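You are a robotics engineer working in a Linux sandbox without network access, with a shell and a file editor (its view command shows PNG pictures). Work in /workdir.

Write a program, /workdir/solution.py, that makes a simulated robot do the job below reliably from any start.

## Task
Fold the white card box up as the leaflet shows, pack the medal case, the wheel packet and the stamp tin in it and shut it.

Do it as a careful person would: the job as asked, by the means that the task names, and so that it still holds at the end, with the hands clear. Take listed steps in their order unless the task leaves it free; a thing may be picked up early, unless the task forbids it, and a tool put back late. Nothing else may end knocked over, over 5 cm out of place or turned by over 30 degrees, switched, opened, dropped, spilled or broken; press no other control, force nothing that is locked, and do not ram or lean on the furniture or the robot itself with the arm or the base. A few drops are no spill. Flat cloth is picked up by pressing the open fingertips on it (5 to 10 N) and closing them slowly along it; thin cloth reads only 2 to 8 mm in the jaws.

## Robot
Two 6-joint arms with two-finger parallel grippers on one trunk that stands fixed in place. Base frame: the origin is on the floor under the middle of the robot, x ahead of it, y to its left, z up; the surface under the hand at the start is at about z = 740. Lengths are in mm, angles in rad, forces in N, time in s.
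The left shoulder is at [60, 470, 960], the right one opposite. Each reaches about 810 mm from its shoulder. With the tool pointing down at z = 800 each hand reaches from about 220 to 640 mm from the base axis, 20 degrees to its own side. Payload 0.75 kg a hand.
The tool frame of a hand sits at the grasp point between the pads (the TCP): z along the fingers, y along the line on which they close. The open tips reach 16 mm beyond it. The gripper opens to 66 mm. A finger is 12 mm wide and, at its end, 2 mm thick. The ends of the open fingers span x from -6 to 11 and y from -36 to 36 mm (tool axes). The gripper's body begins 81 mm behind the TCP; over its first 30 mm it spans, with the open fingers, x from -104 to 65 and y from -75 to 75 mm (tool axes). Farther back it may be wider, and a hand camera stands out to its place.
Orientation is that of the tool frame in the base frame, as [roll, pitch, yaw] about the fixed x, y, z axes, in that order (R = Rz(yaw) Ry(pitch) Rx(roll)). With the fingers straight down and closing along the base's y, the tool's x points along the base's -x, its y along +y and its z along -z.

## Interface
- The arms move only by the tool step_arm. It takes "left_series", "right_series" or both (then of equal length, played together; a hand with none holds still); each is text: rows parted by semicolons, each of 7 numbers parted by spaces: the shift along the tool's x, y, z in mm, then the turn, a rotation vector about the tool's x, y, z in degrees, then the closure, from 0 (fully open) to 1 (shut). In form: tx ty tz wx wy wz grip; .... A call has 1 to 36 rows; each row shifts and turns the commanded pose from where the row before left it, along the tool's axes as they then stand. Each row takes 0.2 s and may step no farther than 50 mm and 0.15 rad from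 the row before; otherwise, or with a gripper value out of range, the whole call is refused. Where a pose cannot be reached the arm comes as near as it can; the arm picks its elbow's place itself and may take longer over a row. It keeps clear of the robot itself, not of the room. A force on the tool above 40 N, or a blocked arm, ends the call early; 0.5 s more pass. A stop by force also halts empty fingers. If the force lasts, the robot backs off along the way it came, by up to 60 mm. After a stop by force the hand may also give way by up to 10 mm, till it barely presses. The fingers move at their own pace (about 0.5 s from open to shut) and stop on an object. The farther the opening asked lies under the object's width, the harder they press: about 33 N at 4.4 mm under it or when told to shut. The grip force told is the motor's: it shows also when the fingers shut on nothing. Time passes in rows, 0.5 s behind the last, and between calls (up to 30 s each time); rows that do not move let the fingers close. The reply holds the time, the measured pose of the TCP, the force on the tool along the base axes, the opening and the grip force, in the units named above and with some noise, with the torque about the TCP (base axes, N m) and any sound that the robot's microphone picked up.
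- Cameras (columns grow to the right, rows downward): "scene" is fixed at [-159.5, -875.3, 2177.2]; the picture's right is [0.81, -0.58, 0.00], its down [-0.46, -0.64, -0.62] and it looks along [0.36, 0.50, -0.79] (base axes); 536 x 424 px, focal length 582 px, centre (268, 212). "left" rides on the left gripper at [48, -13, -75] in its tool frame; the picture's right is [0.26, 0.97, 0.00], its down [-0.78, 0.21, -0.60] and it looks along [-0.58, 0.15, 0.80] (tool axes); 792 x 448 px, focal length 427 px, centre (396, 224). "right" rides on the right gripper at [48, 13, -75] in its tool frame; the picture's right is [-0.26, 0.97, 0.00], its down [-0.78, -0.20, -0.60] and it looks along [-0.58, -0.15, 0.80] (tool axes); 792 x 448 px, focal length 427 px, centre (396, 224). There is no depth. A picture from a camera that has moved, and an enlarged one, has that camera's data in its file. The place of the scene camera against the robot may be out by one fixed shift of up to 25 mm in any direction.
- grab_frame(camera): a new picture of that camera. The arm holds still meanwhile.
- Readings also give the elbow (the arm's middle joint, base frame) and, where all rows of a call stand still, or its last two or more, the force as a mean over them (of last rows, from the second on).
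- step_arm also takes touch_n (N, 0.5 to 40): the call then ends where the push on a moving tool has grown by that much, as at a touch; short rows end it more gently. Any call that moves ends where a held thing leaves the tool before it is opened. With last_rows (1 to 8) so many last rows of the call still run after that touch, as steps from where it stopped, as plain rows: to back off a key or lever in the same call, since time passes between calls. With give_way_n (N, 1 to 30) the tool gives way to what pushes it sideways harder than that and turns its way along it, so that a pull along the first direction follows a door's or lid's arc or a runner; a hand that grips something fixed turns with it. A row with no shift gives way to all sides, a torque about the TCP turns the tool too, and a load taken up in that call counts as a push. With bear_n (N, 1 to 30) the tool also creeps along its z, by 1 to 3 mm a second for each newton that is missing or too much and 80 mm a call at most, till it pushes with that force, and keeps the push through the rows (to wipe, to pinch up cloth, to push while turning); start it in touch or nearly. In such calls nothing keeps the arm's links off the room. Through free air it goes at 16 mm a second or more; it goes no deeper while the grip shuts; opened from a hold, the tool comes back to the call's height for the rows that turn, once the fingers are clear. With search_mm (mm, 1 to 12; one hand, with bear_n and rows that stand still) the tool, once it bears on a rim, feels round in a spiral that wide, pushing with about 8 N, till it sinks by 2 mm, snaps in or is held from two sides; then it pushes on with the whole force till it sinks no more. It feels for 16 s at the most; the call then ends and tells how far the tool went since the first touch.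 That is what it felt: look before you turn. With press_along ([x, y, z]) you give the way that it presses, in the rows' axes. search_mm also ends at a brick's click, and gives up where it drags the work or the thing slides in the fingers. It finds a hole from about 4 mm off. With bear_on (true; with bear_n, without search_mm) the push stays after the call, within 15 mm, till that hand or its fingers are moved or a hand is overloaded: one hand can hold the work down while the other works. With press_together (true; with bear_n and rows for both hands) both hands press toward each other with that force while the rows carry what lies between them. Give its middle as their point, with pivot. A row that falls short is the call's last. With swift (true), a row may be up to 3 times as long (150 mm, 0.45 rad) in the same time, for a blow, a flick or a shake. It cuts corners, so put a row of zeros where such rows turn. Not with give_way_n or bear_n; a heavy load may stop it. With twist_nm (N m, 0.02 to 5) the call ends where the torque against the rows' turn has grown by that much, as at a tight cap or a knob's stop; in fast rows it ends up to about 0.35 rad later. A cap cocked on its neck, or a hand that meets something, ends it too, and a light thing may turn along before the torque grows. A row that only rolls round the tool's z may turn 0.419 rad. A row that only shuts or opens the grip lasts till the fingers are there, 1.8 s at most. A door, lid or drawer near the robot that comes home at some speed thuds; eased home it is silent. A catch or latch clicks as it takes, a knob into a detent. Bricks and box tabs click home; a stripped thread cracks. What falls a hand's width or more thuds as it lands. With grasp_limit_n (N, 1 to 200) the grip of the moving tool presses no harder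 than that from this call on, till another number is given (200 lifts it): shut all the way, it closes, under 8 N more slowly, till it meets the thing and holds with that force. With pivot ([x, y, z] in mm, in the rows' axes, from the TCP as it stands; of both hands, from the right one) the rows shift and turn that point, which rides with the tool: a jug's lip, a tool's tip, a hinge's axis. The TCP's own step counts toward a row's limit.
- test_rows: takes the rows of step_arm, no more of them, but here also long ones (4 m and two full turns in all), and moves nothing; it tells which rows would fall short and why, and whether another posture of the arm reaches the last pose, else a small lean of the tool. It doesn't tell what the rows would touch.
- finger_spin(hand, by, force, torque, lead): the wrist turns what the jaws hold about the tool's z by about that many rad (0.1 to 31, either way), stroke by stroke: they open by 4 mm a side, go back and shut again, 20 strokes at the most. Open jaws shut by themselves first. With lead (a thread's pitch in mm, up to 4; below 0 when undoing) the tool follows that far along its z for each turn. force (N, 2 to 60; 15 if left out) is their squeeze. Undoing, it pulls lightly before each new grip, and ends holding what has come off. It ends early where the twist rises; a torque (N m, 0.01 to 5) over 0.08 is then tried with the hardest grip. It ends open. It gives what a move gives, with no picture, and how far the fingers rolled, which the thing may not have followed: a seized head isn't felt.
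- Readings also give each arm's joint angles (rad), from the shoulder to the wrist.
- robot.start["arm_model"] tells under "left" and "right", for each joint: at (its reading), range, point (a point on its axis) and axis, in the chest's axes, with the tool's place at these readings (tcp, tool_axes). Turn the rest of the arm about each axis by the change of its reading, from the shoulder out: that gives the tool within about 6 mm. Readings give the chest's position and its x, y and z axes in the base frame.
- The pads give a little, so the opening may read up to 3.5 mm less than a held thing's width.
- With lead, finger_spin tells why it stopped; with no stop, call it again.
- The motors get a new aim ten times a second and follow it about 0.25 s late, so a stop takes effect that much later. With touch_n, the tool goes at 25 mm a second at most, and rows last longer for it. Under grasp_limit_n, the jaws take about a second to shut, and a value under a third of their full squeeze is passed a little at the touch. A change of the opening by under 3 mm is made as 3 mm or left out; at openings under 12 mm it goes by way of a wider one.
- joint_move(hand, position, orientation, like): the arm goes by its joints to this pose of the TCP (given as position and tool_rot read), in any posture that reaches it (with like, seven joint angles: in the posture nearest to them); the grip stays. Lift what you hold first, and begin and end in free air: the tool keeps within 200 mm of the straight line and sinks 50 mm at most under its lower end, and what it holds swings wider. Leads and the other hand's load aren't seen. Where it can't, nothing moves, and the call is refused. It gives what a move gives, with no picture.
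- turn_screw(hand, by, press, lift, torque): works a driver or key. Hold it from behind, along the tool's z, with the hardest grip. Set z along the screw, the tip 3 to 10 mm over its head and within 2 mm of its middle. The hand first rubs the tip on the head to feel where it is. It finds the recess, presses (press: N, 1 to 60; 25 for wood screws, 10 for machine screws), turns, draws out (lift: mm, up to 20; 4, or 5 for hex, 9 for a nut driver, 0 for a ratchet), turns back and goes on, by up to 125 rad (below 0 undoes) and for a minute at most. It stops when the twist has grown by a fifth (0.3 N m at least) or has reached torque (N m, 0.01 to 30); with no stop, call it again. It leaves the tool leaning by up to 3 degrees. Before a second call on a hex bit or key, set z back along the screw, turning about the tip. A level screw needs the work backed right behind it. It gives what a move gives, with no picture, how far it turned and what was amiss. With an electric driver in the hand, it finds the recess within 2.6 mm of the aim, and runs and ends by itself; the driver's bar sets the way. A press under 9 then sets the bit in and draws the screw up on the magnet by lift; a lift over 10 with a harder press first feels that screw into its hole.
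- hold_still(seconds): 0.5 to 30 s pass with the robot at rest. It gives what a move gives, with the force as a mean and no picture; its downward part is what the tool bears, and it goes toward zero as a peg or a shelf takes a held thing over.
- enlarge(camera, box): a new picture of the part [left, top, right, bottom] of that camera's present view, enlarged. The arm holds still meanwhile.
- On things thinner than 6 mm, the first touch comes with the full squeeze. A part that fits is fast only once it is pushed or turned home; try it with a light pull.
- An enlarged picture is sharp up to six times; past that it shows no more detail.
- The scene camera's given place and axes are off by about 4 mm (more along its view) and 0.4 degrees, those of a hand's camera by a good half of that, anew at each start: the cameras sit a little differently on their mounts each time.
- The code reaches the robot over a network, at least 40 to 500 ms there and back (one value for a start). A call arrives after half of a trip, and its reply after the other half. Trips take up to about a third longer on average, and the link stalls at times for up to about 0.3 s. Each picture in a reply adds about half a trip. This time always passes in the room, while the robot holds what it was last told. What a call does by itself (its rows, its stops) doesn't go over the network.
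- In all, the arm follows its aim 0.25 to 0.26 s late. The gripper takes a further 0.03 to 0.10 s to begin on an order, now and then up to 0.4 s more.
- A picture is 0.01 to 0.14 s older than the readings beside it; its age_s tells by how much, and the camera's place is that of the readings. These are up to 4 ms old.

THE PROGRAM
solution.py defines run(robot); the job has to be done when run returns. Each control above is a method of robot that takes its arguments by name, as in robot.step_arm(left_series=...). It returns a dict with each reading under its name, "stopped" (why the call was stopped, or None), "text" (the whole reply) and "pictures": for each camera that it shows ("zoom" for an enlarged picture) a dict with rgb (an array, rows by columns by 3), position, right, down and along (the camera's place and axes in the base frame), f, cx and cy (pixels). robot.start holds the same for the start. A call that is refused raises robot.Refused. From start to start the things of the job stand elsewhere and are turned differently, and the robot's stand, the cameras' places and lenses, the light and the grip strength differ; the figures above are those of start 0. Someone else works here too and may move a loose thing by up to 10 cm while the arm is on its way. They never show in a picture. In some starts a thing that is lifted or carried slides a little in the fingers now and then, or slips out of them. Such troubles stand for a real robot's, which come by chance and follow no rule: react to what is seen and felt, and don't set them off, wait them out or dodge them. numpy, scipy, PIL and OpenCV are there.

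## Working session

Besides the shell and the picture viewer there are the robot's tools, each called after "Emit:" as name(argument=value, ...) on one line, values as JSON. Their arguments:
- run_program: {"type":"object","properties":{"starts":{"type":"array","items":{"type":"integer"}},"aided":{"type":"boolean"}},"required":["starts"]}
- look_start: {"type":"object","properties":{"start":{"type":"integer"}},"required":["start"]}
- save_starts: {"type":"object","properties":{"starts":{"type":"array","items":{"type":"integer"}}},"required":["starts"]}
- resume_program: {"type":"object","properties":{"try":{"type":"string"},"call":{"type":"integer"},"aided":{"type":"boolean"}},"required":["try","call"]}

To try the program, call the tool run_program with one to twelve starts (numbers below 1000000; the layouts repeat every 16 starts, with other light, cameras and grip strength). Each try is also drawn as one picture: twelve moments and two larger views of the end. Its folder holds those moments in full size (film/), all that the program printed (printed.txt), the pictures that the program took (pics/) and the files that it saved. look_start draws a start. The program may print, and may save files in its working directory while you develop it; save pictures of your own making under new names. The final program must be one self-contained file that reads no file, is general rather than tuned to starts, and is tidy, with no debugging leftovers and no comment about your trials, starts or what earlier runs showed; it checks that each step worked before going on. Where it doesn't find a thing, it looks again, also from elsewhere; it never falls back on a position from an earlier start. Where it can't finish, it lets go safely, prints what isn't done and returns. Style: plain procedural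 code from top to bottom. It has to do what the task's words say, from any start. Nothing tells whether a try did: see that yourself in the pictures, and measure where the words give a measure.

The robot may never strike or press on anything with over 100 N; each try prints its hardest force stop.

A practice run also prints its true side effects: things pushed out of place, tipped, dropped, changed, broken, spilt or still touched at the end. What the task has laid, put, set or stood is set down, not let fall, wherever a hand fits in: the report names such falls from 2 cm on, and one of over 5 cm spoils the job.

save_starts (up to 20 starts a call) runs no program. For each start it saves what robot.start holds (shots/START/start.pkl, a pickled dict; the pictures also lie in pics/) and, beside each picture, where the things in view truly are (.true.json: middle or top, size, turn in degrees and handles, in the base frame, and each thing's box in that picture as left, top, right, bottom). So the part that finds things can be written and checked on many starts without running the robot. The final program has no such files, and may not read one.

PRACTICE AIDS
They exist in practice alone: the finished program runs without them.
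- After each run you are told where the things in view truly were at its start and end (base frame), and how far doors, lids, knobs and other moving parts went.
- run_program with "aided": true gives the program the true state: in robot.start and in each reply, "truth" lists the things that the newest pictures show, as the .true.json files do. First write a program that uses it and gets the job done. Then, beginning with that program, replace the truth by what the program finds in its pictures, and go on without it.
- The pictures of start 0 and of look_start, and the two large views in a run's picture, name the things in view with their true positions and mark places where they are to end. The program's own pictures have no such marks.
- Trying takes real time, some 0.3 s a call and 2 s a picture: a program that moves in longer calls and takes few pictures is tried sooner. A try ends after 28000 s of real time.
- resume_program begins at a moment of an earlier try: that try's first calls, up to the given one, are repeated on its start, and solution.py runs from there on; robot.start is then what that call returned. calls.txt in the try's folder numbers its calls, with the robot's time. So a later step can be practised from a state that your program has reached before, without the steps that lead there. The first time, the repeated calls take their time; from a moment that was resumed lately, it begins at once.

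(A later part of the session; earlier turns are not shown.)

```bash
cd /workdir; python3 - <<'E'
f='src/i_job.py'; s=open(f).read()
a=s.index('def pack_box'); b=s.index('def is_shut')
s=s[:a]+'''def pack_box():
    set_down = []

    def make_ready(attempt):
        for name in GOODS:
            draw_out(name)
        arrange(plan_packing)

    def pack(name, again):
        state['packed'].discard(name)
        if again:
            recover_good(name)
        move_good(name, slot(name))
        set_down.append(name)

    def make_sure(name):
        insist('pack the ' + name, lambda k: pack(name, True), lambda: overhang(name) < 12, 2)
        state['packed'].add(name)

    insist('set the box within reach', make_ready, lambda: plan_packing()[0] < EASY + 6, 3, False, None)
    for name in GOODS:
        insist('pack the ' + name, lambda k: pack(name, k > 0), lambda: name in set_down and overhang(name) < 0, 4, False)
        make_sure(name)
    for name in GOODS:
        seek_good(name, state['views'])
        make_sure(name)


'''+s[b:]
open(f,'w').write(s)
E
cd tool; ./mk.py lib; awk 'length>128{print FILENAME":"FNR": "length}' ../src/*.py; python3 -m pyflakes lib.py 2>&1 | head; cat dry.py; time ./ds.sh t48 t50 t53 t57 t59 t61 s1 s2 s3 s4
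```

```text
python3.13: No module named pyflakes
"""dry.py LAYOUT...: kinematic run of solution.py (built with dbg) with an ideal card"""
import sys,runpy,numpy as np,json,pickle,os,glob
from scipy.spatial.transform import Rotation as Ro
os.makedirs('/tmp/dry',exist_ok=True); os.chdir('/tmp/dry')
for lay in sys.argv[1:]:
    g=runpy.run_path('/tmp/dry_solution.py'); G=g['run'].__globals__; state=G['state']; G['DBG'].update(cheat=True,echo=True)
    start=pickle.load(open('/workdir/shots/%s/start.pkl'%(lay if lay.isdigit() else 0),'rb'))
    class Fake:
        class Refused(Exception): pass
        def __init__(s):
            s.start=start; s.t=0; s.calls=s.pics=0; s.pose={h:[np.array(start[h+'_position']),Ro.from_euler('xyz',start[h+'_tool_rot']).as_matrix(),66] for h in('left','right')}; s.held=1.7; s.first=True
        def rep(s):
            r={'clock':s.t,'stopped':None,'text':'click'}; s.calls+=1
            for h,(p,R,o) in s.pose.items():
                if h in state['aim']: q=state['aim'][h]
                else: q=G['inverse'](h,p,R,strict=False)
                r.update({h+'_position':list(p),h+'_tool_rot':list(Ro.from_matrix(R).as_euler('xyz')),h+'_opening':max(o,s.held),h+'_joint angles':list(np.insert(G['inverse'](h,p,R,like=q,strict=False),2,0))})
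            return r
        def hold_still(s,seconds): s.t+=seconds; return s.rep()
        def joint_move(s,**k): return s.rep()
        def step_arm(s,**k):
            for h in('left','right'):
                if h+'_series' in k:
                    rows=np.array([[float(v) for v in r.split()] for r in k[h+'_series'].split(';')])
                    assert len(rows)<=36 and np.linalg.norm(rows[:,:3],axis=1).max()<=50 and np.radians(np.linalg.norm(rows[:,3:6],axis=1)).max()<=.15,('refused',np.abs(rows).max(0))
                    q=s.aims[h]; s.pose[h]=[*G['forward'](h,q-G['joint_error'](q,state['errors'][h])),66*(1-rows[-1,6])]
            s.t+=.2*len(rows)+.5
            return s.rep()
        def grab_frame(s,camera,box=None):
            s.pics+=1
            p=start['pictures'][camera] if s.first else {'rgb':np.zeros((20,20,3),'u1'),'position':[0,0,2000],'right':[1,0,0],'down':[0,-1,0],'along':[0,0,-1],'f':500,'cx':10,'cy':10}
            return {'pictures':{camera:p,'zoom':p}}
        enlarge=grab_frame
    F=Fake(); F.aims={}
    def rows_for(hand,path,f=G['rows_for']): F.aims[hand]=path[-1][0]; return f(hand,path)
    G['rows_for']=rows_for
    def survey():
        saved=[f for f in glob.glob('/workdir/runs/*/state_1.pkl') if int(f.split('start')[1].split('/')[0])%16==int(lay)] if lay.isdigit() else ['/tmp/st/%s.pkl'%lay.lstrip('t')]
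        if saved:
            d=pickle.load(open(sorted(saved)[-1],'rb')); state.update({k:d[k] for k in('box','goods','leaflet','table','way','lid hand','front hand')}); state['wheel side']=np.sign(state['goods']['wheel packet'][1]); F.first=False; return
        T={t['name']:t for f in glob.glob('/workdir/shots/%s/pics/*.true.json'%lay) for t in json.load(open(f))['things']}
        b=T['white card box']; state['box']=np.array([*b['centre'][:2],np.radians(b['yaw'])])
        for k,n in enumerate(G['GOODS']): t=T.get(n,{'centre':[400+60*k,-500+1000*(k==0)],'yaw':0}); state['goods'][n]=np.array([*t['centre'][:2],740,np.radians(t['yaw'])])
        views=[G['take_view']('scene')]; F.first=False
        state['leaflet']=G['find_leaflet'](views); gr=G['table_grid'](4.)[::5,::5].reshape(-1,3)-[0,0,3]; state['table']=gr[(gr[:,0]>330)&(gr[:,0]<700)&(abs(gr[:,1]-state["box"][1])<600)]
        state['wheel side']=1; state['way']=np.sign(np.cos(state['box'][2])); state['lid hand'],state['front hand']=G['HANDS'][::int(state['way'])]
        print('leaflet',[l[1] for l in state['leaflet']])
    if 'STATE' in G: F.first=False; F.start={}
    else: G['survey']=survey
    G['seek_good']=lambda *a,**k:None; G['find_good']=lambda *a,**k:(None,0)
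    def held(name,w):
        f=G[name]
        def h(*a):
            keep=F.held; F.held=w(*a)
            try: return f(*a)
            finally: F.held=keep
        G[name]=h
    held('move_good',lambda n,goal:(print(' (%s->%s)'%(n,goal[:2].round()),end=''),G['GOODS'][n][1]-1)[1]); held('tuck_front',lambda k:8.5); held('carry_box',lambda k:1.7)
    if not lay.isdigit():
        rr=np.random.default_rng(int(lay[1:]))
        def noisy(goal,f=G['carry_box']): f(goal); state['box']=state['box']+rr.normal(0,[4,4,.025])
        G['carry_box']=noisy
    print('=== layout',lay); g['run'](F); print('calls',F.calls,'pics',F.pics)
t48 c12 *6 | t50 c12 *6 | t53 c13 *6 | t57 c12 *6 | t59 c12 *6 | t61 c12 *4 | s1 c14 *4 | s2 c11 *3 | s3 c13 *4 | s4 c14 *7 | 
real	2m5.175s
user	3m54.633s
sys	0m0.913s
```

```bash
cd /workdir/tool; cat > x_rand.py <<'E'
_carry2=carry_good; _move2=move; DBG['dropped']=set()
def carry_good(hand,name,Q,middle,end):
    global move
    R,o=box_frame(state['box']); rng=np.random.default_rng(int(abs(middle[0]*1000)))
    if name in DBG['dropped'] or np.linalg.norm(tips(end)-o)>90: return _carry2(hand,name,Q,middle,end)
    DBG['dropped'].add(name)
    if rng.uniform()>0.6: return _carry2(hand,name,Q,middle,end)
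    def cut(h,*poses,**k):
        if len(poses)<5: return _move2(h,*poses,**k)
        n=int(rng.integers(9,24)); _move2(h,*poses[:n+1],**k); _move2(h,backed(poses[n],0,GOODS[name][1]+6),loose=True); wait(1)
        raise Trouble('DROPPED at %s'%((tips(poses[n])-o)@R).round())
    move=cut
    try: _carry2(hand,name,Q,middle,end)
    finally: move=_move2
_fit3=fit_box
def fit_box(views):
    r=_fit3(views)
    if DBG['dropped']: cv2.imwrite('f_%04d.jpg'%state['reply']['clock'],views[-1]['rgb'][20:400,200:600,::-1].astype('u1'))
    return r
_ff=find_fallen
def find_fallen(views,name):
    r=_ff(views,name); t=state['reply']['clock']
    pickle.dump({'views':[slim(v) for v in views],'name':name,**{k:state[k] for k in('errors','box','folds','sight','goods','table','leaflet','way')}},open('fallen_%04d.pkl'%t,'wb'))
    R,o=box_frame(state['box'])
    if r: print(' fallen t=%d'%t,((r[1]-o)@R).round(),'slopes',np.degrees(np.arcsin(r[0][2])).round(),end=' ')
    return r
_dg=draw_good
def draw_good(name,goal,*a):
    print(' draw',(goal[:2]-state['goods'][name][:2]).round(),end=' '); _dg(name,goal,*a)
E
./mk.py x=x_rand.py; rm -rf ../src_112; cp -r ../src ../src_112
```

```text
(no output)
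```

Emit:
run_program(starts=[312,313,314,315,316,317,318,319,320,321], aided=true)

```text
start 312: the program ran to its end; ended at 2718 s after 819 calls; force stops 0; side effects: none; picture: runs/112_start312/film.png
truly, at the start (base frame, mm): white card box middle [486.0, 73.0, 741.0], turned -24.0 degrees; medal case middle [356.0, -184.0, 750.0], turned 7.0 degrees; white card box inside top [487.0, 75.0, 743.0], turned -24.0 degrees; wheel packet middle [602.0, 519.0, 750.0], turned -13.0 degrees; stamp tin middle [310.0, -88.0, 749.0], turned 178.0 degrees; white card box left lid wing middle [478.0, 305.0, 741.0], turned to 0.0 degrees (shut 90.0, open 0.0); white card box left back ear middle [427.0, 214.0, 741.0], turned to 0.0 degrees (shut 90.0, open 0.0); white card box lid middle [569.0, 262.0, 741.0], turned to 0.0 degrees (shut 90.0, open 0.0); white card box back wall middle [529.0, 170.0, 741.0], turned to -0.0 degrees (shut 90.0, open 0.0); white card box left side middle [385.0, 118.0, 741.0], turned to 0.0 degrees (shut 90.0, open 0.0); white card box lid flap middle [608.0, 350.0, 741.0], turned to 0.0 degrees (shut 90.0, open 0.0); white card box left front ear middle [342.0, 19.0, 741.0], turned to -0.0 degrees (shut 90.0, open 0.0); white card box inner wall middle [422.0, -73.0, 741.0], turned to 0.0 degrees (shut 90.0, open 0.0); white card box wall top middle [433.0, -49.0, 741.0], turned to -0.0 degrees (shut 90.0, open 0.0); white card box front wall middle [444.0, -24.0, 741.0], turned to -0.0 degrees (shut 90.0, open 0.0); white card box right lid wing middle [662.0, 225.0, 741.0], turned to 0.0 degrees (shut 90.0, open 0.0)
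truly, at the end (base frame, mm): white card box middle [366.0, 18.0, 741.0], turned -9.0 degrees; medal case middle [401.0, -11.0, 753.0], turned -10.0 degrees; stamp tin middle [328.0, -3.0, 752.0], turned 171.0 degrees; white card box left back ear middle [320.0, 105.0, 766.0], turned to 89.7 degrees (shut 90.0, open 0.0); white card box back wall middle [379.0, 99.0, 766.0], turned to 87.5 degrees (shut 90.0, open 0.0); white card box wall top middle [353.0, -60.0, 790.0], turned to 81.7 degrees (shut 90.0, open 0.0)
truly, parts that move: white card box left lid wing turns from 90 (shut) to 0 (open) degrees: 0 at the start, 0 to 155.7 on the way, 92.8 at the end; white card box left back ear turns from 90 (shut) to 0 (open) degrees: 0 at the start, -5.3 to 157.2 on the way, 89.7 at the end; white card box lid turns from 90 (shut) to 0 (open) degrees: 0 at the start, 0 to 94.9 on the way, 94.9 at the end; white card box back wall turns from 90 (shut) to 0 (open) degrees: -0 at the start, -3.5 to 90.6 on the way, 87.5 at the end; white card box left side turns from 90 (shut) to 0 (open) degrees: 0 at the start, 0 to 92 on the way, 89.7 at the end; white card box lid flap turns from 90 (shut) to 0 (open) degrees: 0 at the start, -1.7 to 106.4 on the way, 84.7 at the end; white card box left front ear turns from 90 (shut) to 0 (open) degrees: -0 at the start, -1.6 to 157.2 on the way, 89.6 at the end; white card box inner wall turns from 90 (shut) to 0 (open) degrees: 0 at the start, -2.7 to 109.5 on the way, 97.4 at the end

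start 313: the program ran to its end; ended at 2374 s after 694 calls; force stops 0; side effects: medal case was let fall 5 cm into its place; picture: runs/112_start313/film.png
truly, at the start (base frame, mm): white card box middle [392.0, 58.0, 741.0], turned -157.0 degrees; medal case middle [289.0, -206.0, 750.0], turned -75.0 degrees; white card box inside top [393.0, 57.0, 743.0], turned -157.0 degrees; wheel packet middle [321.0, 336.0, 750.0], turned 149.0 degrees; stamp tin middle [478.0, -373.0, 749.0], turned -79.0 degrees; white card box right lid wing middle [382.0, -174.0, 741.0], turned to 0.0 degrees (shut 90.0, open 0.0); white card box right back ear middle [332.0, -82.0, 741.0], turned to 0.0 degrees (shut 90.0, open 0.0); white card box right front ear middle [248.0, 114.0, 741.0], turned to -0.0 degrees (shut 90.0, open 0.0); white card box right side middle [290.0, 15.0, 741.0], turned to 0.0 degrees (shut 90.0, open 0.0); white card box lid middle [473.0, -131.0, 741.0], turned to 0.0 degrees (shut 90.0, open 0.0); white card box front wall middle [351.0, 156.0, 741.0], turned to -0.0 degrees (shut 90.0, open 0.0); white card box back wall middle [434.0, -39.0, 741.0], turned to -0.0 degrees (shut 90.0, open 0.0); white card box wall top middle [340.0, 181.0, 741.0], turned to -0.0 degrees (shut 90.0, open 0.0); white card box inner wall middle [329.0, 206.0, 741.0], turned to 0.0 degrees (shut 90.0, open 0.0); white card box lid flap middle [511.0, -220.0, 741.0], turned to 0.0 degrees (shut 90.0, open 0.0); white card box left front ear middle [451.0, 201.0, 741.0], turned to -0.0 degrees (shut 90.0, open 0.0)
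truly, at the end (base frame, mm): white card box middle [388.0, -53.0, 741.0], turned -169.0 degrees; medal case middle [431.0, -75.0, 753.0], turned -78.0 degrees; white card box inside top [388.0, -55.0, 743.0], turned -169.0 degrees; white card box right back ear middle [344.0, -142.0, 766.0], turned to 89.4 degrees (shut 90.0, open 0.0); white card box back wall middle [403.0, -135.0, 766.0], turned to 87.5 degrees (shut 90.0, open 0.0); white card box left back ear middle [461.0, -119.0, 766.0], turned to 89.4 degrees (shut 90.0, open 0.0)
truly, parts that move: white card box right lid wing turns from 90 (shut) to 0 (open) degrees: 0 at the start, 0 to 155.9 on the way, 92.9 at the end; white card box right back ear turns from 90 (shut) to 0 (open) degrees: 0 at the start, -4.9 to 158.5 on the way, 89.4 at the end; white card box right front ear turns from 90 (shut) to 0 (open) degrees: -0 at the start, -1.5 to 160.7 on the way, 89.6 at the end; white card box right side turns from 90 (shut) to 0 (open) degrees: 0 at the start, 0 to 137.9 on the way, 89.7 at the end; white card box lid turns from 90 (shut) to 0 (open) degrees: 0 at the start, 0 to 94.9 on the way, 94.9 at the end; white card box front wall turns from 90 (shut) to 0 (open) degrees: -0 at the start, -6.9 to 91.6 on the way, 89.5 at the end; white card box back wall turns from 90 (shut) to 0 (open) degrees: -0 at the start, -3.3 to 90.5 on the way, 87.5 at the end; white card box wall top turns from 90 (shut) to 0 (open) degrees: -0 at the start, -3.3 to 113.3 on the way, 81.8 at the end

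start 314: the program ran to its end; ended at 2739 s after 783 calls; force stops 0; side effects: none; picture: runs/112_start314/film.png
truly, at the start (base frame, mm): white card box middle [337.0, -177.0, 741.0], turned 9.0 degrees; medal case middle [289.0, -449.0, 750.0], turned 124.0 degrees; white card box inside top [337.0, -175.0, 743.0], turned 9.0 degrees; wheel packet middle [391.0, 255.0, 750.0], turned -37.0 degrees; stamp tin middle [468.0, -453.0, 749.0], turned 127.0 degrees; white card box lid middle [304.0, 27.0, 741.0], turned to 0.0 degrees (shut 90.0, open 0.0); white card box back wall middle [320.0, -73.0, 741.0], turned to -0.0 degrees (shut 90.0, open 0.0); white card box left lid wing middle [205.0, 14.0, 741.0], turned to 0.0 degrees (shut 90.0, open 0.0); white card box left back ear middle [211.0, -91.0, 741.0], turned to 0.0 degrees (shut 90.0, open 0.0); white card box right lid wing middle [403.0, 46.0, 741.0], turned to 0.0 degrees (shut 90.0, open 0.0); white card box lid flap middle [289.0, 121.0, 741.0], turned to 0.0 degrees (shut 90.0, open 0.0); white card box right back ear middle [429.0, -55.0, 741.0], turned to 0.0 degrees (shut 90.0, open 0.0); white card box left side middle [228.0, -195.0, 741.0], turned to 0.0 degrees (shut 90.0, open 0.0); white card box inner wall middle [363.0, -335.0, 741.0], turned to 0.0 degrees (shut 90.0, open 0.0); white card box wall top middle [359.0, -308.0, 741.0], turned to -0.0 degrees (shut 90.0, open 0.0); white card box right side middle [447.0, -159.0, 741.0], turned to 0.0 degrees (shut 90.0, open 0.0)
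truly, at the end (base frame, mm): white card box middle [361.0, 47.0, 741.0], turned -11.0 degrees; medal case middle [397.0, 19.0, 753.0], turned -102.0 degrees; white card box inside top [361.0, 49.0, 743.0], turned -11.0 degrees; wheel packet middle [344.0, 83.0, 753.0], turned -10.0 degrees; white card box left back ear middle [317.0, 135.0, 766.0], turned to 89.7 degrees (shut 90.0, open 0.0); white card box back wall middle [376.0, 128.0, 766.0], turned to 87.6 degrees (shut 90.0, open 0.0); white card box right back ear middle [433.0, 113.0, 765.0], turned to 89.9 degrees (shut 90.0, open 0.0)
truly, parts that move: white card box lid turns from 90 (shut) to 0 (open) degrees: 0 at the start, 0 to 94.9 on the way, 94.9 at the end; white card box back wall turns from 90 (shut) to 0 (open) degrees: -0 at the start, -4.9 to 90.6 on the way, 87.6 at the end; white card box left lid wing turns from 90 (shut) to 0 (open) degrees: 0 at the start, 0 to 156 on the way, 93.2 at the end; white card box left back ear turns from 90 (shut) to 0 (open) degrees: 0 at the start, -4.8 to 161.5 on the way, 89.7 at the end; white card box right lid wing turns from 90 (shut) to 0 (open) degrees: 0 at the start, 0 to 156.7 on the way, 93.6 at the end; white card box lid flap turns from 90 (shut) to 0 (open) degrees: 0 at the start, -1.1 to 112 on the way, 84.8 at the end; white card box right back ear turns from 90 (shut) to 0 (open) degrees: 0 at the start, -6.1 to 158.7 on the way, 89.9 at the end; white card box left side turns from 90 (shut) to 0 (open) degrees: 0 at the start, 0 to 92 on the way, 89.6 at the end

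start 315: the program ran to its end; ended at 2769 s after 833 calls; force stops 0; side effects: none; picture: runs/112_start315/film.png
truly, at the start (base frame, mm): white card box middle [351.0, -140.0, 741.0], turned -17.0 degrees; medal case middle [337.0, -452.0, 750.0], turned 166.0 degrees; white card box inside top [352.0, -138.0, 743.0], turned -17.0 degrees; wheel packet middle [502.0, 256.0, 750.0], turned 18.0 degrees; stamp tin middle [608.0, -363.0, 749.0], turned -2.0 degrees; white card box inner wall middle [305.0, -293.0, 741.0], turned to 0.0 degrees (shut 90.0, open 0.0); white card box wall top middle [313.0, -267.0, 741.0], turned to -0.0 degrees (shut 90.0, open 0.0); white card box front wall middle [321.0, -241.0, 741.0], turned to -0.0 degrees (shut 90.0, open 0.0); white card box right front ear middle [426.0, -274.0, 741.0], turned to -0.0 degrees (shut 90.0, open 0.0); white card box left back ear middle [276.0, -7.0, 741.0], turned to 0.0 degrees (shut 90.0, open 0.0); white card box left front ear middle [214.0, -210.0, 741.0], turned to -0.0 degrees (shut 90.0, open 0.0); white card box left lid wing middle [316.0, 90.0, 741.0], turned to 0.0 degrees (shut 90.0, open 0.0); white card box back wall middle [382.0, -38.0, 741.0], turned to -0.0 degrees (shut 90.0, open 0.0); white card box lid middle [411.0, 58.0, 741.0], turned to 0.0 degrees (shut 90.0, open 0.0); white card box left side middle [245.0, -108.0, 741.0], turned to 0.0 degrees (shut 90.0, open 0.0); white card box right side middle [457.0, -172.0, 741.0], turned to 0.0 degrees (shut 90.0, open 0.0)
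truly, at the end (base frame, mm): white card box middle [361.0, 38.0, 741.0], turned -10.0 degrees; white card box inside top [361.0, 39.0, 743.0], turned -10.0 degrees; white card box left back ear middle [316.0, 125.0, 766.0], turned to 89.6 degrees (shut 90.0, open 0.0); white card box back wall middle [375.0, 119.0, 766.0], turned to 87.5 degrees (shut 90.0, open 0.0); white card box right back ear middle [433.0, 104.0, 766.0], turned to 89.6 degrees (shut 90.0, open 0.0)
truly, parts that move: white card box inner wall turns from 90 (shut) to 0 (open) degrees: 0 at the start, -1.8 to 118.8 on the way, 96.5 at the end; white card box wall top turns from 90 (shut) to 0 (open) degrees: -0 at the start, -2.2 to 112.7 on the way, 82.6 at the end; white card box front wall turns from 90 (shut) to 0 (open) degrees: -0 at the start, -5.5 to 91.8 on the way, 89.4 at the end; white card box right front ear turns from 90 (shut) to 0 (open) degrees: -0 at the start, -1.4 to 157 on the way, 89.6 at the end; white card box left back ear turns from 90 (shut) to 0 (open) degrees: 0 at the start, -4.7 to 159 on the way, 89.6 at the end; white card box left front ear turns from 90 (shut) to 0 (open) degrees: -0 at the start, -1.1 to 159.8 on the way, 89.6 at the end; white card box left lid wing turns from 90 (shut) to 0 (open) degrees: 0 at the start, 0 to 154.1 on the way, 91.8 at the end; white card box back wall turns from 90 (shut) to 0 (open) degrees: -0 at the start, -4.9 to 90.7 on the way, 87.5 at the end

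start 316: the program ran to its end; ended at 3331 s after 1035 calls; force stops 7, the hardest at 40 N; side effects: none; picture: runs/112_start316/film.png
truly, at the start (base frame, mm): white card box middle [360.0, -125.0, 741.0], turned 0.0 degrees; medal case middle [279.0, -531.0, 750.0], turned 83.0 degrees; white card box inside top [360.0, -124.0, 743.0], turned 0.0 degrees; wheel packet middle [421.0, 268.0, 750.0], turned -180.0 degrees; stamp tin middle [290.0, -427.0, 749.0], turned 32.0 degrees; white card box left back ear middle [249.0, -21.0, 741.0], turned to 0.0 degrees (shut 90.0, open 0.0); white card box back wall middle [360.0, -20.0, 741.0], turned to -0.0 degrees (shut 90.0, open 0.0); white card box left lid wing middle [259.0, 83.0, 741.0], turned to 0.0 degrees (shut 90.0, open 0.0); white card box lid middle [359.0, 81.0, 741.0], turned to 0.0 degrees (shut 90.0, open 0.0); white card box left side middle [250.0, -126.0, 741.0], turned to 0.0 degrees (shut 90.0, open 0.0); white card box right back ear middle [470.0, -20.0, 741.0], turned to 0.0 degrees (shut 90.0, open 0.0); white card box right lid wing middle [460.0, 85.0, 741.0], turned to 0.0 degrees (shut 90.0, open 0.0); white card box lid flap middle [359.0, 177.0, 741.0], turned to 0.0 degrees (shut 90.0, open 0.0); white card box right side middle [471.0, -125.0, 741.0], turned to 0.0 degrees (shut 90.0, open 0.0); white card box inner wall middle [361.0, -285.0, 741.0], turned to 0.0 degrees (shut 90.0, open 0.0); white card box left front ear middle [251.0, -233.0, 741.0], turned to -0.0 degrees (shut 90.0, open 0.0)
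truly, at the end (base frame, mm): white card box middle [398.0, -70.0, 741.0], turned -21.0 degrees; medal case middle [428.0, -108.0, 753.0], turned 163.0 degrees; wheel packet middle [373.0, -44.0, 763.0], turned 162.0 degrees; stamp tin middle [363.0, -79.0, 752.0], turned 157.0 degrees; white card box wall top middle [370.0, -143.0, 790.0], turned to 86.2 degrees (shut 90.0, open 0.0); white card box right front ear middle [423.0, -164.0, 766.0], turned to 89.6 degrees (shut 90.0, open 0.0); white card box front wall middle [368.0, -147.0, 766.0], turned to 89.4 degrees (shut 90.0, open 0.0); white card box inner wall middle [371.0, -140.0, 766.0], turned to 92.9 degrees (shut 90.0, open 0.0); white card box lid flap middle [451.0, 63.0, 938.0], turned to 59.6 degrees (shut 90.0, open 0.0); white card box left lid wing middle [366.0, 70.0, 858.0], turned to 93.0 degrees (shut 90.0, open 0.0); white card box left front ear middle [316.0, -122.0, 766.0], turned to 89.6 degrees (shut 90.0, open 0.0); white card box lid middle [448.0, 56.0, 850.0], turned to 27.0 degrees (shut 90.0, open 0.0)
truly, parts that move: white card box left back ear turns from 90 (shut) to 0 (open) degrees: 0 at the start, -5.5 to 159.9 on the way, 96 at the end; white card box back wall turns from 90 (shut) to 0 (open) degrees: -0 at the start, -5.5 to 91.1 on the way, 46.8 at the end; white card box left lid wing turns from 90 (shut) to 0 (open) degrees: 0 at the start, 0 to 157.8 on the way, 93 at the end; white card box lid turns from 90 (shut) to 0 (open) degrees: 0 at the start, 0 to 67.1 on the way, 27 at the end; white card box left side turns from 90 (shut) to 0 (open) degrees: 0 at the start, 0 to 92 on the way, 89.1 at the end; white card box right back ear turns from 90 (shut) to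 0 (open) degrees: 0 at the start, -5.6 to 158.5 on the way, 95.1 at the end; white card box right lid wing turns from 90 (shut) to 0 (open) degrees: 0 at the start, 0 to 156.8 on the way, 90.3 at the end; white card box lid flap turns from 90 (shut) to 0 (open) degrees: 0 at the start, -0.8 to 107.3 on the way, 59.6 at the end

start 317: the program ran to its end; ended at 2601 s after 770 calls; force stops 1, the hardest at 40 N; side effects: sale medal was dropped, not set down; medal case was let fall 6 cm into its place; picture: runs/112_start317/film.png
truly, at the start (base frame, mm): white card box middle [376.0, -172.0, 741.0], turned 5.0 degrees; medal case middle [518.0, -361.0, 750.0], turned 62.0 degrees; white card box inside top [376.0, -170.0, 743.0], turned 5.0 degrees; wheel packet middle [274.0, 363.0, 750.0], turned -178.0 degrees; stamp tin middle [433.0, -456.0, 749.0], turned 171.0 degrees; white card box inner wall middle [390.0, -331.0, 741.0], turned to 0.0 degrees (shut 90.0, open 0.0); white card box wall top middle [388.0, -304.0, 741.0], turned to -0.0 degrees (shut 90.0, open 0.0); white card box front wall middle [385.0, -277.0, 741.0], turned to -0.0 degrees (shut 90.0, open 0.0); white card box left front ear middle [276.0, -288.0, 741.0], turned to -0.0 degrees (shut 90.0, open 0.0); white card box left lid wing middle [257.0, 28.0, 741.0], turned to 0.0 degrees (shut 90.0, open 0.0); white card box lid middle [358.0, 34.0, 741.0], turned to 0.0 degrees (shut 90.0, open 0.0); white card box lid flap middle [349.0, 129.0, 741.0], turned to 0.0 degrees (shut 90.0, open 0.0); white card box left back ear middle [257.0, -77.0, 741.0], turned to 0.0 degrees (shut 90.0, open 0.0); white card box back wall middle [367.0, -66.0, 741.0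], turned to -0.0 degrees (shut 90.0, open 0.0); white card box right front ear middle [496.0, -269.0, 741.0], turned to -0.0 degrees (shut 90.0, open 0.0); white card box right lid wing middle [458.0, 46.0, 741.0], turned to 0.0 degrees (shut 90.0, open 0.0)
truly, at the end (base frame, mm): white card box middle [410.0, -23.0, 741.0], turned -2.0 degrees; medal case middle [446.0, -43.0, 753.0], turned -1.0 degrees; stamp tin middle [376.0, -45.0, 752.0], turned -180.0 degrees; white card box wall top middle [408.0, -102.0, 790.0], turned to 83.4 degrees (shut 90.0, open 0.0); white card box left front ear middle [351.0, -100.0, 766.0], turned to 89.6 degrees (shut 90.0, open 0.0); white card box front wall middle [408.0, -105.0, 766.0], turned to 89.4 degrees (shut 90.0, open 0.0); white card box inner wall middle [408.0, -98.0, 767.0], turned to 95.7 degrees (shut 90.0, open 0.0); white card box lid flap middle [408.0, -93.0, 763.0], turned to 84.7 degrees (shut 90.0, open 0.0); white card box right front ear middle [465.0, -103.0, 766.0], turned to 89.6 degrees (shut 90.0, open 0.0)
truly, parts that move: white card box inner wall turns from 90 (shut) to 0 (open) degrees: 0 at the start, -2 to 115.8 on the way, 95.7 at the end; white card box wall top turns from 90 (shut) to 0 (open) degrees: -0 at the start, -2.4 to 113.9 on the way, 83.4 at the end; white card box front wall turns from 90 (shut) to 0 (open) degrees: -0 at the start, -5.9 to 92 on the way, 89.4 at the end; white card box left front ear turns from 90 (shut) to 0 (open) degrees: -0 at the start, -1.3 to 154.6 on the way, 89.6 at the end; white card box left lid wing turns from 90 (shut) to 0 (open) degrees: 0 at the start, 0 to 156.6 on the way, 93.3 at the end; white card box lid turns from 90 (shut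) to 0 (open) degrees: 0 at the start, 0 to 94.9 on the way, 94.9 at the end; white card box lid flap turns from 90 (shut) to 0 (open) degrees: 0 at the start, -0.7 to 107.1 on the way, 84.7 at the end; white card box left back ear turns from 90 (shut) to 0 (open) degrees: 0 at the start, -5.1 to 158.1 on the way, 89.5 at the end

start 318: the program ran to its end; ended at 2935 s after 900 calls; force stops 1, the hardest at 40 N; side effects: sale wheels was dropped, not set down; wheel packet was let fall 5 cm into its place; picture: runs/112_start318/film.png
truly, at the start (base frame, mm): white card box middle [439.0, -120.0, 741.0], turned 22.0 degrees; medal case middle [420.0, -405.0, 750.0], turned 86.0 degrees; white card box inside top [438.0, -118.0, 743.0], turned 22.0 degrees; wheel packet middle [534.0, 377.0, 750.0], turned -125.0 degrees; stamp tin middle [279.0, -345.0, 749.0], turned -63.0 degrees; white card box lid middle [361.0, 71.0, 741.0], turned to 0.0 degrees (shut 90.0, open 0.0); white card box back wall middle [399.0, -22.0, 741.0], turned to -0.0 degrees (shut 90.0, open 0.0); white card box left lid wing middle [267.0, 36.0, 741.0], turned to 0.0 degrees (shut 90.0, open 0.0); white card box left back ear middle [297.0, -64.0, 741.0], turned to 0.0 degrees (shut 90.0, open 0.0); white card box right lid wing middle [453.0, 112.0, 741.0], turned to 0.0 degrees (shut 90.0, open 0.0); white card box lid flap middle [325.0, 160.0, 741.0], turned to 0.0 degrees (shut 90.0, open 0.0); white card box right back ear middle [502.0, 19.0, 741.0], turned to 0.0 degrees (shut 90.0, open 0.0); white card box left side middle [337.0, -162.0, 741.0], turned to 0.0 degrees (shut 90.0, open 0.0); white card box right side middle [542.0, -78.0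, 741.0], turned to 0.0 degrees (shut 90.0, open 0.0); white card box left front ear middle [377.0, -261.0, 741.0], turned to -0.0 degrees (shut 90.0, open 0.0); white card box wall top middle [489.0, -243.0, 741.0], turned to -0.0 degrees (shut 90.0, open 0.0)
truly, at the end (base frame, mm): white card box middle [422.0, -110.0, 741.0], turned -17.0 degrees; medal case middle [455.0, -142.0, 753.0], turned -107.0 degrees; stamp tin middle [389.0, -126.0, 752.0], turned 163.0 degrees; white card box wall top middle [399.0, -185.0, 790.0], turned to 83.4 degrees (shut 90.0, open 0.0); white card box front wall middle [398.0, -189.0, 766.0], turned to 89.5 degrees (shut 90.0, open 0.0); white card box inner wall middle [400.0, -182.0, 767.0], turned to 96.2 degrees (shut 90.0, open 0.0); white card box right front ear middle [454.0, -202.0, 766.0], turned to 89.6 degrees (shut 90.0, open 0.0); white card box left front ear middle [344.0, -169.0, 766.0], turned to 89.6 degrees (shut 90.0, open 0.0); white card box lid flap middle [401.0, -178.0, 763.0], turned to 84.2 degrees (shut 90.0, open 0.0); white card box lid middle [424.0, -104.0, 786.0], turned to 94.9 degrees (shut 90.0, open 0.0); white card box right side middle [505.0, -136.0, 766.0], turned to 89.7 degrees (shut 90.0, open 0.0); white card box right lid wing middle [500.0, -129.0, 768.0], turned to 95.9 degrees (shut 90.0, open 0.0); white card box left side middle [339.0, -85.0, 766.0], turned to 89.7 degrees (shut 90.0, open 0.0); white card box left lid wing middle [346.0, -82.0, 768.0], turned to 93.5 degrees (shut 90.0, open 0.0)
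truly, parts that move: white card box lid turns from 90 (shut) to 0 (open) degrees: 0 at the start, 0 to 94.9 on the way, 94.9 at the end; white card box back wall turns from 90 (shut) to 0 (open) degrees: -0 at the start, -5.4 to 90.7 on the way, 87.6 at the end; white card box left lid wing turns from 90 (shut) to 0 (open) degrees: 0 at the start, 0 to 156.3 on the way, 93.5 at the end; white card box left back ear turns from 90 (shut) to 0 (open) degrees: 0 at the start, -5.3 to 157.4 on the way, 89.8 at the end; white card box right lid wing turns from 90 (shut) to 0 (open) degrees: 0 at the start, 0 to 160.2 on the way, 95.9 at the end; white card box lid flap turns from 90 (shut) to 0 (open) degrees: 0 at the start, -0.6 to 109.4 on the way, 84.2 at the end; white card box right back ear turns from 90 (shut) to 0 (open) degrees: 0 at the start, -5.1 to 156.5 on the way, 89.6 at the end; white card box left side turns from 90 (shut) to 0 (open) degrees: 0 at the start, 0 to 92 on the way, 89.7 at the end

start 319: the program ran to its end; ended at 2996 s after 840 calls; force stops 0; side effects: none; picture: runs/112_start319/film.png
truly, at the start (base frame, mm): white card box middle [417.0, 15.0, 741.0], turned 21.0 degrees; medal case middle [570.0, -329.0, 750.0], turned -107.0 degrees; white card box inside top [416.0, 17.0, 743.0], turned 21.0 degrees; wheel packet middle [283.0, 394.0, 750.0], turned -119.0 degrees; stamp tin middle [459.0, -277.0, 749.0], turned -36.0 degrees; white card box back wall middle [379.0, 114.0, 741.0], turned to -0.0 degrees (shut 90.0, open 0.0); white card box left back ear middle [276.0, 73.0, 741.0], turned to 0.0 degrees (shut 90.0, open 0.0); white card box lid middle [342.0, 208.0, 741.0], turned to 0.0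 degrees (shut 90.0, open 0.0); white card box left lid wing middle [248.0, 174.0, 741.0], turned to 0.0 degrees (shut 90.0, open 0.0); white card box left side middle [314.0, -25.0, 741.0], turned to 0.0 degrees (shut 90.0, open 0.0); white card box left front ear middle [353.0, -125.0, 741.0], turned to -0.0 degrees (shut 90.0, open 0.0); white card box right back ear middle [482.0, 153.0, 741.0], turned to 0.0 degrees (shut 90.0, open 0.0); white card box inner wall middle [475.0, -134.0, 741.0], turned to 0.0 degrees (shut 90.0, open 0.0); white card box wall top middle [465.0, -109.0, 741.0], turned to -0.0 degrees (shut 90.0, open 0.0); white card box right lid wing middle [435.0, 247.0, 741.0], turned to 0.0 degrees (shut 90.0, open 0.0); white card box front wall middle [455.0, -83.0, 741.0], turned to -0.0 degrees (shut 90.0, open 0.0)
truly, at the end (base frame, mm): white card box middle [362.0, -10.0, 741.0], turned -12.0 degrees; white card box inside top [362.0, -9.0, 743.0], turned -12.0 degrees; stamp tin middle [329.0, -29.0, 752.0], turned -11.0 degrees; white card box wall top middle [346.0, -87.0, 790.0], turned to 83.6 degrees (shut 90.0, open 0.0); white card box right front ear middle [402.0, -99.0, 766.0], turned to 89.6 degrees (shut 90.0, open 0.0); white card box front wall middle [345.0, -90.0, 766.0], turned to 89.4 degrees (shut 90.0, open 0.0); white card box inner wall middle [347.0, -84.0, 767.0], turned to 95.5 degrees (shut 90.0, open 0.0); white card box lid flap middle [348.0, -79.0, 763.0], turned to 84.7 degrees (shut 90.0, open 0.0); white card box left front ear middle [290.0, -76.0, 766.0], turned to 89.6 degrees (shut 90.0, open 0.0); white card box left back ear middle [319.0, 79.0, 766.0], turned to 89.5 degrees (shut 90.0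, open 0.0)
truly, parts that move: white card box back wall turns from 90 (shut) to 0 (open) degrees: -0 at the start, -4 to 88.9 on the way, 87.5 at the end; white card box left back ear turns from 90 (shut) to 0 (open) degrees: 0 at the start, -4.1 to 163.3 on the way, 89.5 at the end; white card box lid turns from 90 (shut) to 0 (open) degrees: 0 at the start, 0 to 94.9 on the way, 94.9 at the end; white card box left lid wing turns from 90 (shut) to 0 (open) degrees: 0 at the start, 0 to 156.4 on the way, 92.6 at the end; white card box left side turns from 90 (shut) to 0 (open) degrees: 0 at the start, 0 to 92 on the way, 89.6 at the end; white card box left front ear turns from 90 (shut) to 0 (open) degrees: -0 at the start, -1.3 to 155.8 on the way, 89.6 at the end; white card box right back ear turns from 90 (shut) to 0 (open) degrees: 0 at the start, -4 to 155.9 on the way, 89.5 at the end; white card box inner wall turns from 90 (shut) to 0 (open) degrees: 0 at the start, -2.7 to 102.7 on the way, 95.5 at the end

start 320: the program ran to its end; ended at 2809 s after 850 calls; force stops 2, the hardest at 40 N; side effects: none; picture: runs/112_start320/film.png
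truly, at the start (base frame, mm): white card box middle [442.0, -85.0, 741.0], turned 19.0 degrees; medal case middle [433.0, -365.0, 750.0], turned 126.0 degrees; white card box inside top [442.0, -83.0, 743.0], turned 19.0 degrees; wheel packet middle [363.0, 377.0, 750.0], turned -149.0 degrees; stamp tin middle [539.0, -335.0, 749.0], turned -153.0 degrees; white card box left front ear middle [372.0, -222.0, 741.0], turned to -0.0 degrees (shut 90.0, open 0.0); white card box inner wall middle [493.0, -236.0, 741.0], turned to 0.0 degrees (shut 90.0, open 0.0); white card box wall top middle [485.0, -211.0, 741.0], turned to -0.0 degrees (shut 90.0, open 0.0); white card box front wall middle [476.0, -185.0, 741.0], turned to -0.0 degrees (shut 90.0, open 0.0); white card box left side middle [337.0, -120.0, 741.0], turned to 0.0 degrees (shut 90.0, open 0.0); white card box left back ear middle [304.0, -20.0, 741.0], turned to 0.0 degrees (shut 90.0, open 0.0); white card box left lid wing middle [280.0, 82.0, 741.0], turned to 0.0 degrees (shut 90.0, open 0.0); white card box back wall middle [408.0, 16.0, 741.0], turned to -0.0 degrees (shut 90.0, open 0.0); white card box lid middle [376.0, 111.0, 741.0], turned to 0.0 degrees (shut 90.0, open 0.0); white card box right front ear middle [581.0, -151.0, 741.0], turned to -0.0 degrees (shut 90.0, open 0.0); white card box lid flap middle [346.0, 202.0, 741.0], turned to 0.0 degrees (shut 90.0, open 0.0)
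truly, at the end (base frame, mm): white card box middle [407.0, -22.0, 741.0], turned -25.0 degrees; medal case middle [439.0, -60.0, 753.0], turned -114.0 degrees; white card box inside top [407.0, -21.0, 743.0], turned -25.0 degrees; wheel packet middle [399.0, 17.0, 753.0], turned 156.0 degrees; stamp tin middle [368.0, -30.0, 752.0], turned 156.0 degrees; white card box wall top middle [374.0, -93.0, 790.0], turned to 82.2 degrees (shut 90.0, open 0.0); white card box right front ear middle [426.0, -117.0, 766.0], turned to 89.6 degrees (shut 90.0, open 0.0); white card box front wall middle [372.0, -96.0, 766.0], turned to 89.5 degrees (shut 90.0, open 0.0); white card box inner wall middle [375.0, -90.0, 767.0], turned to 97.0 degrees (shut 90.0, open 0.0); white card box lid flap middle [377.0, -86.0, 763.0], turned to 84.7 degrees (shut 90.0, open 0.0); white card box left back ear middle [385.0, 74.0, 766.0], turned to 89.4 degrees (shut 90.0, open 0.0); white card box left front ear middle [322.0, -69.0, 766.0], turned to 89.6 degrees (shut 90.0, open 0.0)
truly, parts that move: white card box left front ear turns from 90 (shut) to 0 (open) degrees: -0 at the start, -1.2 to 160.8 on the way, 89.6 at the end; white card box inner wall turns from 90 (shut) to 0 (open) degrees: 0 at the start, -2 to 110.9 on the way, 97 at the end; white card box wall top turns from 90 (shut) to 0 (open) degrees: -0 at the start, -2.5 to 114.1 on the way, 82.2 at the end; white card box front wall turns from 90 (shut) to 0 (open) degrees: -0 at the start, -5.3 to 92.5 on the way, 89.5 at the end; white card box left side turns from 90 (shut) to 0 (open) degrees: 0 at the start, 0 to 92 on the way, 89.7 at the end; white card box left back ear turns from 90 (shut) to 0 (open) degrees: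 0 at the start, -5 to 156.4 on the way, 89.4 at the end; white card box left lid wing turns from 90 (shut) to 0 (open) degrees: 0 at the start, -0.1 to 158.3 on the way, 94.4 at the end; white card box back wall turns from 90 (shut) to 0 (open) degrees: -0 at the start, -6 to 90.6 on the way, 87.5 at the end

start 321: the program ran to its end; ended at 2915 s after 894 calls; force stops 0; side effects: none; picture: runs/112_start321/film.png
truly, at the start (base frame, mm): white card box middle [512.0, 189.0, 741.0], turned 9.0 degrees; medal case middle [432.0, -158.0, 750.0], turned -52.0 degrees; white card box inside top [512.0, 191.0, 743.0], turned 9.0 degrees; wheel packet middle [333.0, 485.0, 750.0], turned 73.0 degrees; stamp tin middle [598.0, -265.0, 749.0], turned -85.0 degrees; white card box left front ear middle [420.0, 66.0, 741.0], turned to -0.0 degrees (shut 90.0, open 0.0); white card box left back ear middle [387.0, 276.0, 741.0], turned to 0.0 degrees (shut 90.0, open 0.0); white card box left side middle [403.0, 172.0, 741.0], turned to 0.0 degrees (shut 90.0, open 0.0); white card box inner wall middle [537.0, 31.0, 741.0], turned to 0.0 degrees (shut 90.0, open 0.0); white card box wall top middle [533.0, 58.0, 741.0], turned to -0.0 degrees (shut 90.0, open 0.0); white card box front wall middle [529.0, 85.0, 741.0], turned to -0.0 degrees (shut 90.0, open 0.0); white card box back wall middle [496.0, 294.0, 741.0], turned to -0.0 degrees (shut 90.0, open 0.0); white card box left lid wing middle [381.0, 381.0, 741.0], turned to 0.0 degrees (shut 90.0, open 0.0); white card box lid middle [480.0, 393.0, 741.0], turned to 0.0 degrees (shut 90.0, open 0.0); white card box right back ear middle [605.0, 310.0, 741.0], turned to 0.0 degrees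 (shut 90.0, open 0.0); white card box right side middle [622.0, 207.0, 741.0], turned to 0.0 degrees (shut 90.0, open 0.0)
truly, at the end (base frame, mm): white card box middle [421.0, -55.0, 741.0], turned -14.0 degrees; medal case middle [466.0, -86.0, 753.0], turned -9.0 degrees; white card box inside top [422.0, -53.0, 743.0], turned -14.0 degrees; wheel packet middle [405.0, -8.0, 753.0], turned -9.0 degrees; white card box wall top middle [403.0, -131.0, 789.0], turned to 94.8 degrees (shut 90.0, open 0.0); white card box front wall middle [402.0, -134.0, 766.0], turned to 89.4 degrees (shut 90.0, open 0.0); white card box right front ear middle [458.0, -145.0, 766.0], turned to 89.6 degrees (shut 90.0, open 0.0); white card box inner wall middle [403.0, -128.0, 765.0], turned to 84.5 degrees (shut 90.0, open 0.0); white card box left front ear middle [347.0, -118.0, 766.0], turned to 89.6 degrees (shut 90.0, open 0.0); white card box lid flap middle [405.0, -123.0, 763.0], turned to 84.6 degrees (shut 90.0, open 0.0)
truly, parts that move: white card box left front ear turns from 90 (shut) to 0 (open) degrees: -0 at the start, -1.3 to 159 on the way, 89.6 at the end; white card box left back ear turns from 90 (shut) to 0 (open) degrees: 0 at the start, -5.1 to 160.6 on the way, 89.4 at the end; white card box left side turns from 90 (shut) to 0 (open) degrees: 0 at the start, 0 to 92 on the way, 89.8 at the end; white card box inner wall turns from 90 (shut) to 0 (open) degrees: 0 at the start, -2.8 to 112.8 on the way, 84.5 at the end; white card box wall top turns from 90 (shut) to 0 (open) degrees: -0 at the start, -3.4 to 113.3 on the way, 94.8 at the end; white card box front wall turns from 90 (shut) to 0 (open) degrees: -0 at the start, -7.3 to 91.7 on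 the way, 89.4 at the end; white card box back wall turns from 90 (shut) to 0 (open) degrees: -0 at the start, -5.5 to 90.7 on the way, 87.5 at the end; white card box left lid wing turns from 90 (shut) to 0 (open) degrees: 0 at the start, 0 to 156.4 on the way, 93.3 at the end
```

```bash
cd /workdir; cp solution.py solution_dbg112.py; cp solution_101.py solution.py; ls; ls runs | tail -15; wc -l src/*
```

```text
__pycache__
dev
pics
runs
shots
solution.py
solution_089.py
solution_101.py
solution_dbg112.py
src
src_082
src_088
src_089
src_101
src_112
start0
tool
tools_truth.py
107_start109
108_start109
109_start109
110_start109
111_start109
112_start312
112_start313
112_start314
112_start315
112_start316
112_start317
112_start318
112_start319
112_start320
112_start321
   105 src/a_base.py
    98 src/b_model.py
   182 src/c_vision.py
   184 src/d_room.py
   176 src/d_shape.py
   147 src/e_plan.py
   227 src/f_motion.py
   187 src/g_look.py
   596 src/h_skills.py
   493 src/i_job.py
  2395 total
```

```bash
cd /workdir; ls runs/112_start316 | head -30; sed -n '/pack the medal/,$p' runs/112_start316/brief.txt | cut -c1-260 | head -120
```

```text
brief.txt
calls.txt
f_2108.jpg
f_2196.jpg
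f_2249.jpg
f_2329.jpg
f_2379.jpg
f_2434.jpg
f_2498.jpg
f_2588.jpg
f_2678.jpg
f_2752.jpg
f_2841.jpg
f_2932.jpg
f_3022.jpg
f_3118.jpg
f_3213.jpg
f_3303.jpg
fallen_2147.pkl
fallen_2287.pkl
fallen_2403.pkl
fallen_2457.pkl
fallen_2537.pkl
film
film.png
log.txt
look_0251.pkl
look_0282.pkl
look_0299.pkl
look_0377.pkl
#22 pack the medal case t=2053 Trying to pack the medal case: DROPPED at [ 39. -69.  74.].
  > 
 fallen t=2147 [ 45. -18.  12.] slopes [-5.  0. 85.]   (medal case off [ 5. -1. -1.])  > 
#24 pack the wheel packet t=2196 Trying to pack the wheel packet: DROPPED at [ 19. 209. 203.].
  > b=-2 l=2 w-=100 TRUE w-:95
 fallen t=2287 [ 28. 211.  14.] slopes [ 0. -6. 84.]   (wheel packet off [4. 3. 0.])  > l=11 w+=90 TRUE w-:95 l:6 b:5
#26 pack the stamp tin t=2330   (stamp tin off [-4. -0. -3.])Trying to pack the stamp tin: DROPPED at [  47. -278.   24.].
  >  TRUE w-:95 l:6 b:5
 fallen t=2403 [  43. -274.   13.] slopes [ 0. 23. 67.] Trying to pack the stamp tin: the fingers do not hold the stamp tin.
  >  TRUE w-:95 l:6 b:5
 fallen t=2457 [  38. -274.   12.] slopes [ 0. 23. 67.]   (stamp tin off [-1.  6. -2.])  (stamp tin off [-8.  1. -0.])  >  TRUE w-:95 l:6 b:5
 fallen t=2537 [-35. -22.  15.] slopes [  0. -15.  75.]   (stamp tin off [-0.  9.  2.])  >  TRUE w-:95 l:6 b:5
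  (wheel packet off [ -1. -15.   1.])  (stamp tin off [-1.  7. -0.])#31 shut the lid t=2588  [c19 from 19, 43 plans 3s]  > b=37 w-=96 fl=46
   !stop t=2727 stopped in row 3 (left hand): the force on the tool passed its limit at 40 N (the readings are from after the 
Trying to shut the lid: stopped in row 3 (left hand): the force on the tool passed its limit at 40 N (the readings are from after the stop); the commanded pose is now the measured one.
  > b=63 l=6 fl=70 x=367 y=35 TRUE fl:60 l:27 b:48
   !stop t=2814 stopped in row 2 (left hand): the force on the tool passed its limit at 40 N (the readings are from after the 
Trying to shut the lid: stopped in row 2 (left hand): the force on the tool passed its limit at 40 N (the readings are from after the stop); the commanded pose is now the measured one.
  > x=372 y=14 TRUE fl:60 l:27 b:47
   !stop t=2904 stopped in row 4 (left hand): the force on the tool passed its limit at 40 N (the readings are from after the 
Trying to shut the lid: stopped in row 4 (left hand): the force on the tool passed its limit at 40 N (the readings are from after the stop); the commanded pose is now the measured one.
  > x=378 y=-3 yaw=-16 TRUE fl:60 l:27 b:47
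   !stop t=2995 stopped in row 6 (left hand): the force on the tool passed its limit at 40 N (the readings are from after the 
Trying to shut the lid: stopped in row 6 (left hand): the force on the tool passed its limit at 40 N (the readings are from after the stop); the commanded pose is now the measured one.
  > x=382 y=-20 TRUE fl:60 l:27 b:47
   !stop t=3091 stopped in row 2 (left hand): the force on the tool passed its limit at 40 N (the readings are from after the 
Trying to shut the lid: stopped in row 2 (left hand): the force on the tool passed its limit at 40 N (the readings are from after the stop); the commanded pose is now the measured one.
  > b=59 l=12 x=388 y=-32 TRUE fl:60 l:27 b:47
   !stop t=3186 stopped in row 3 (left hand): the force on the tool passed its limit at 40 N (the readings are from after the 
Trying to shut the lid: stopped in row 3 (left hand): the force on the tool passed its limit at 40 N (the readings are from after the stop); the commanded pose is now the measured one.
  > x=392 y=-52 yaw=-19 TRUE fl:60 l:27 b:47
   !stop t=3276 stopped in row 3 (left hand): the force on the tool passed its limit at 40 N (the readings are from after the 
Trying to shut the lid: stopped in row 3 (left hand): the force on the tool passed its limit at 40 N (the readings are from after the stop); the commanded pose is now the measured one.
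  > x=398 y=-68 TRUE fl:60 l:27 b:47
Stopped: could not shut the lid. Not done: shutting the box.
end t=3331 real 6240
```

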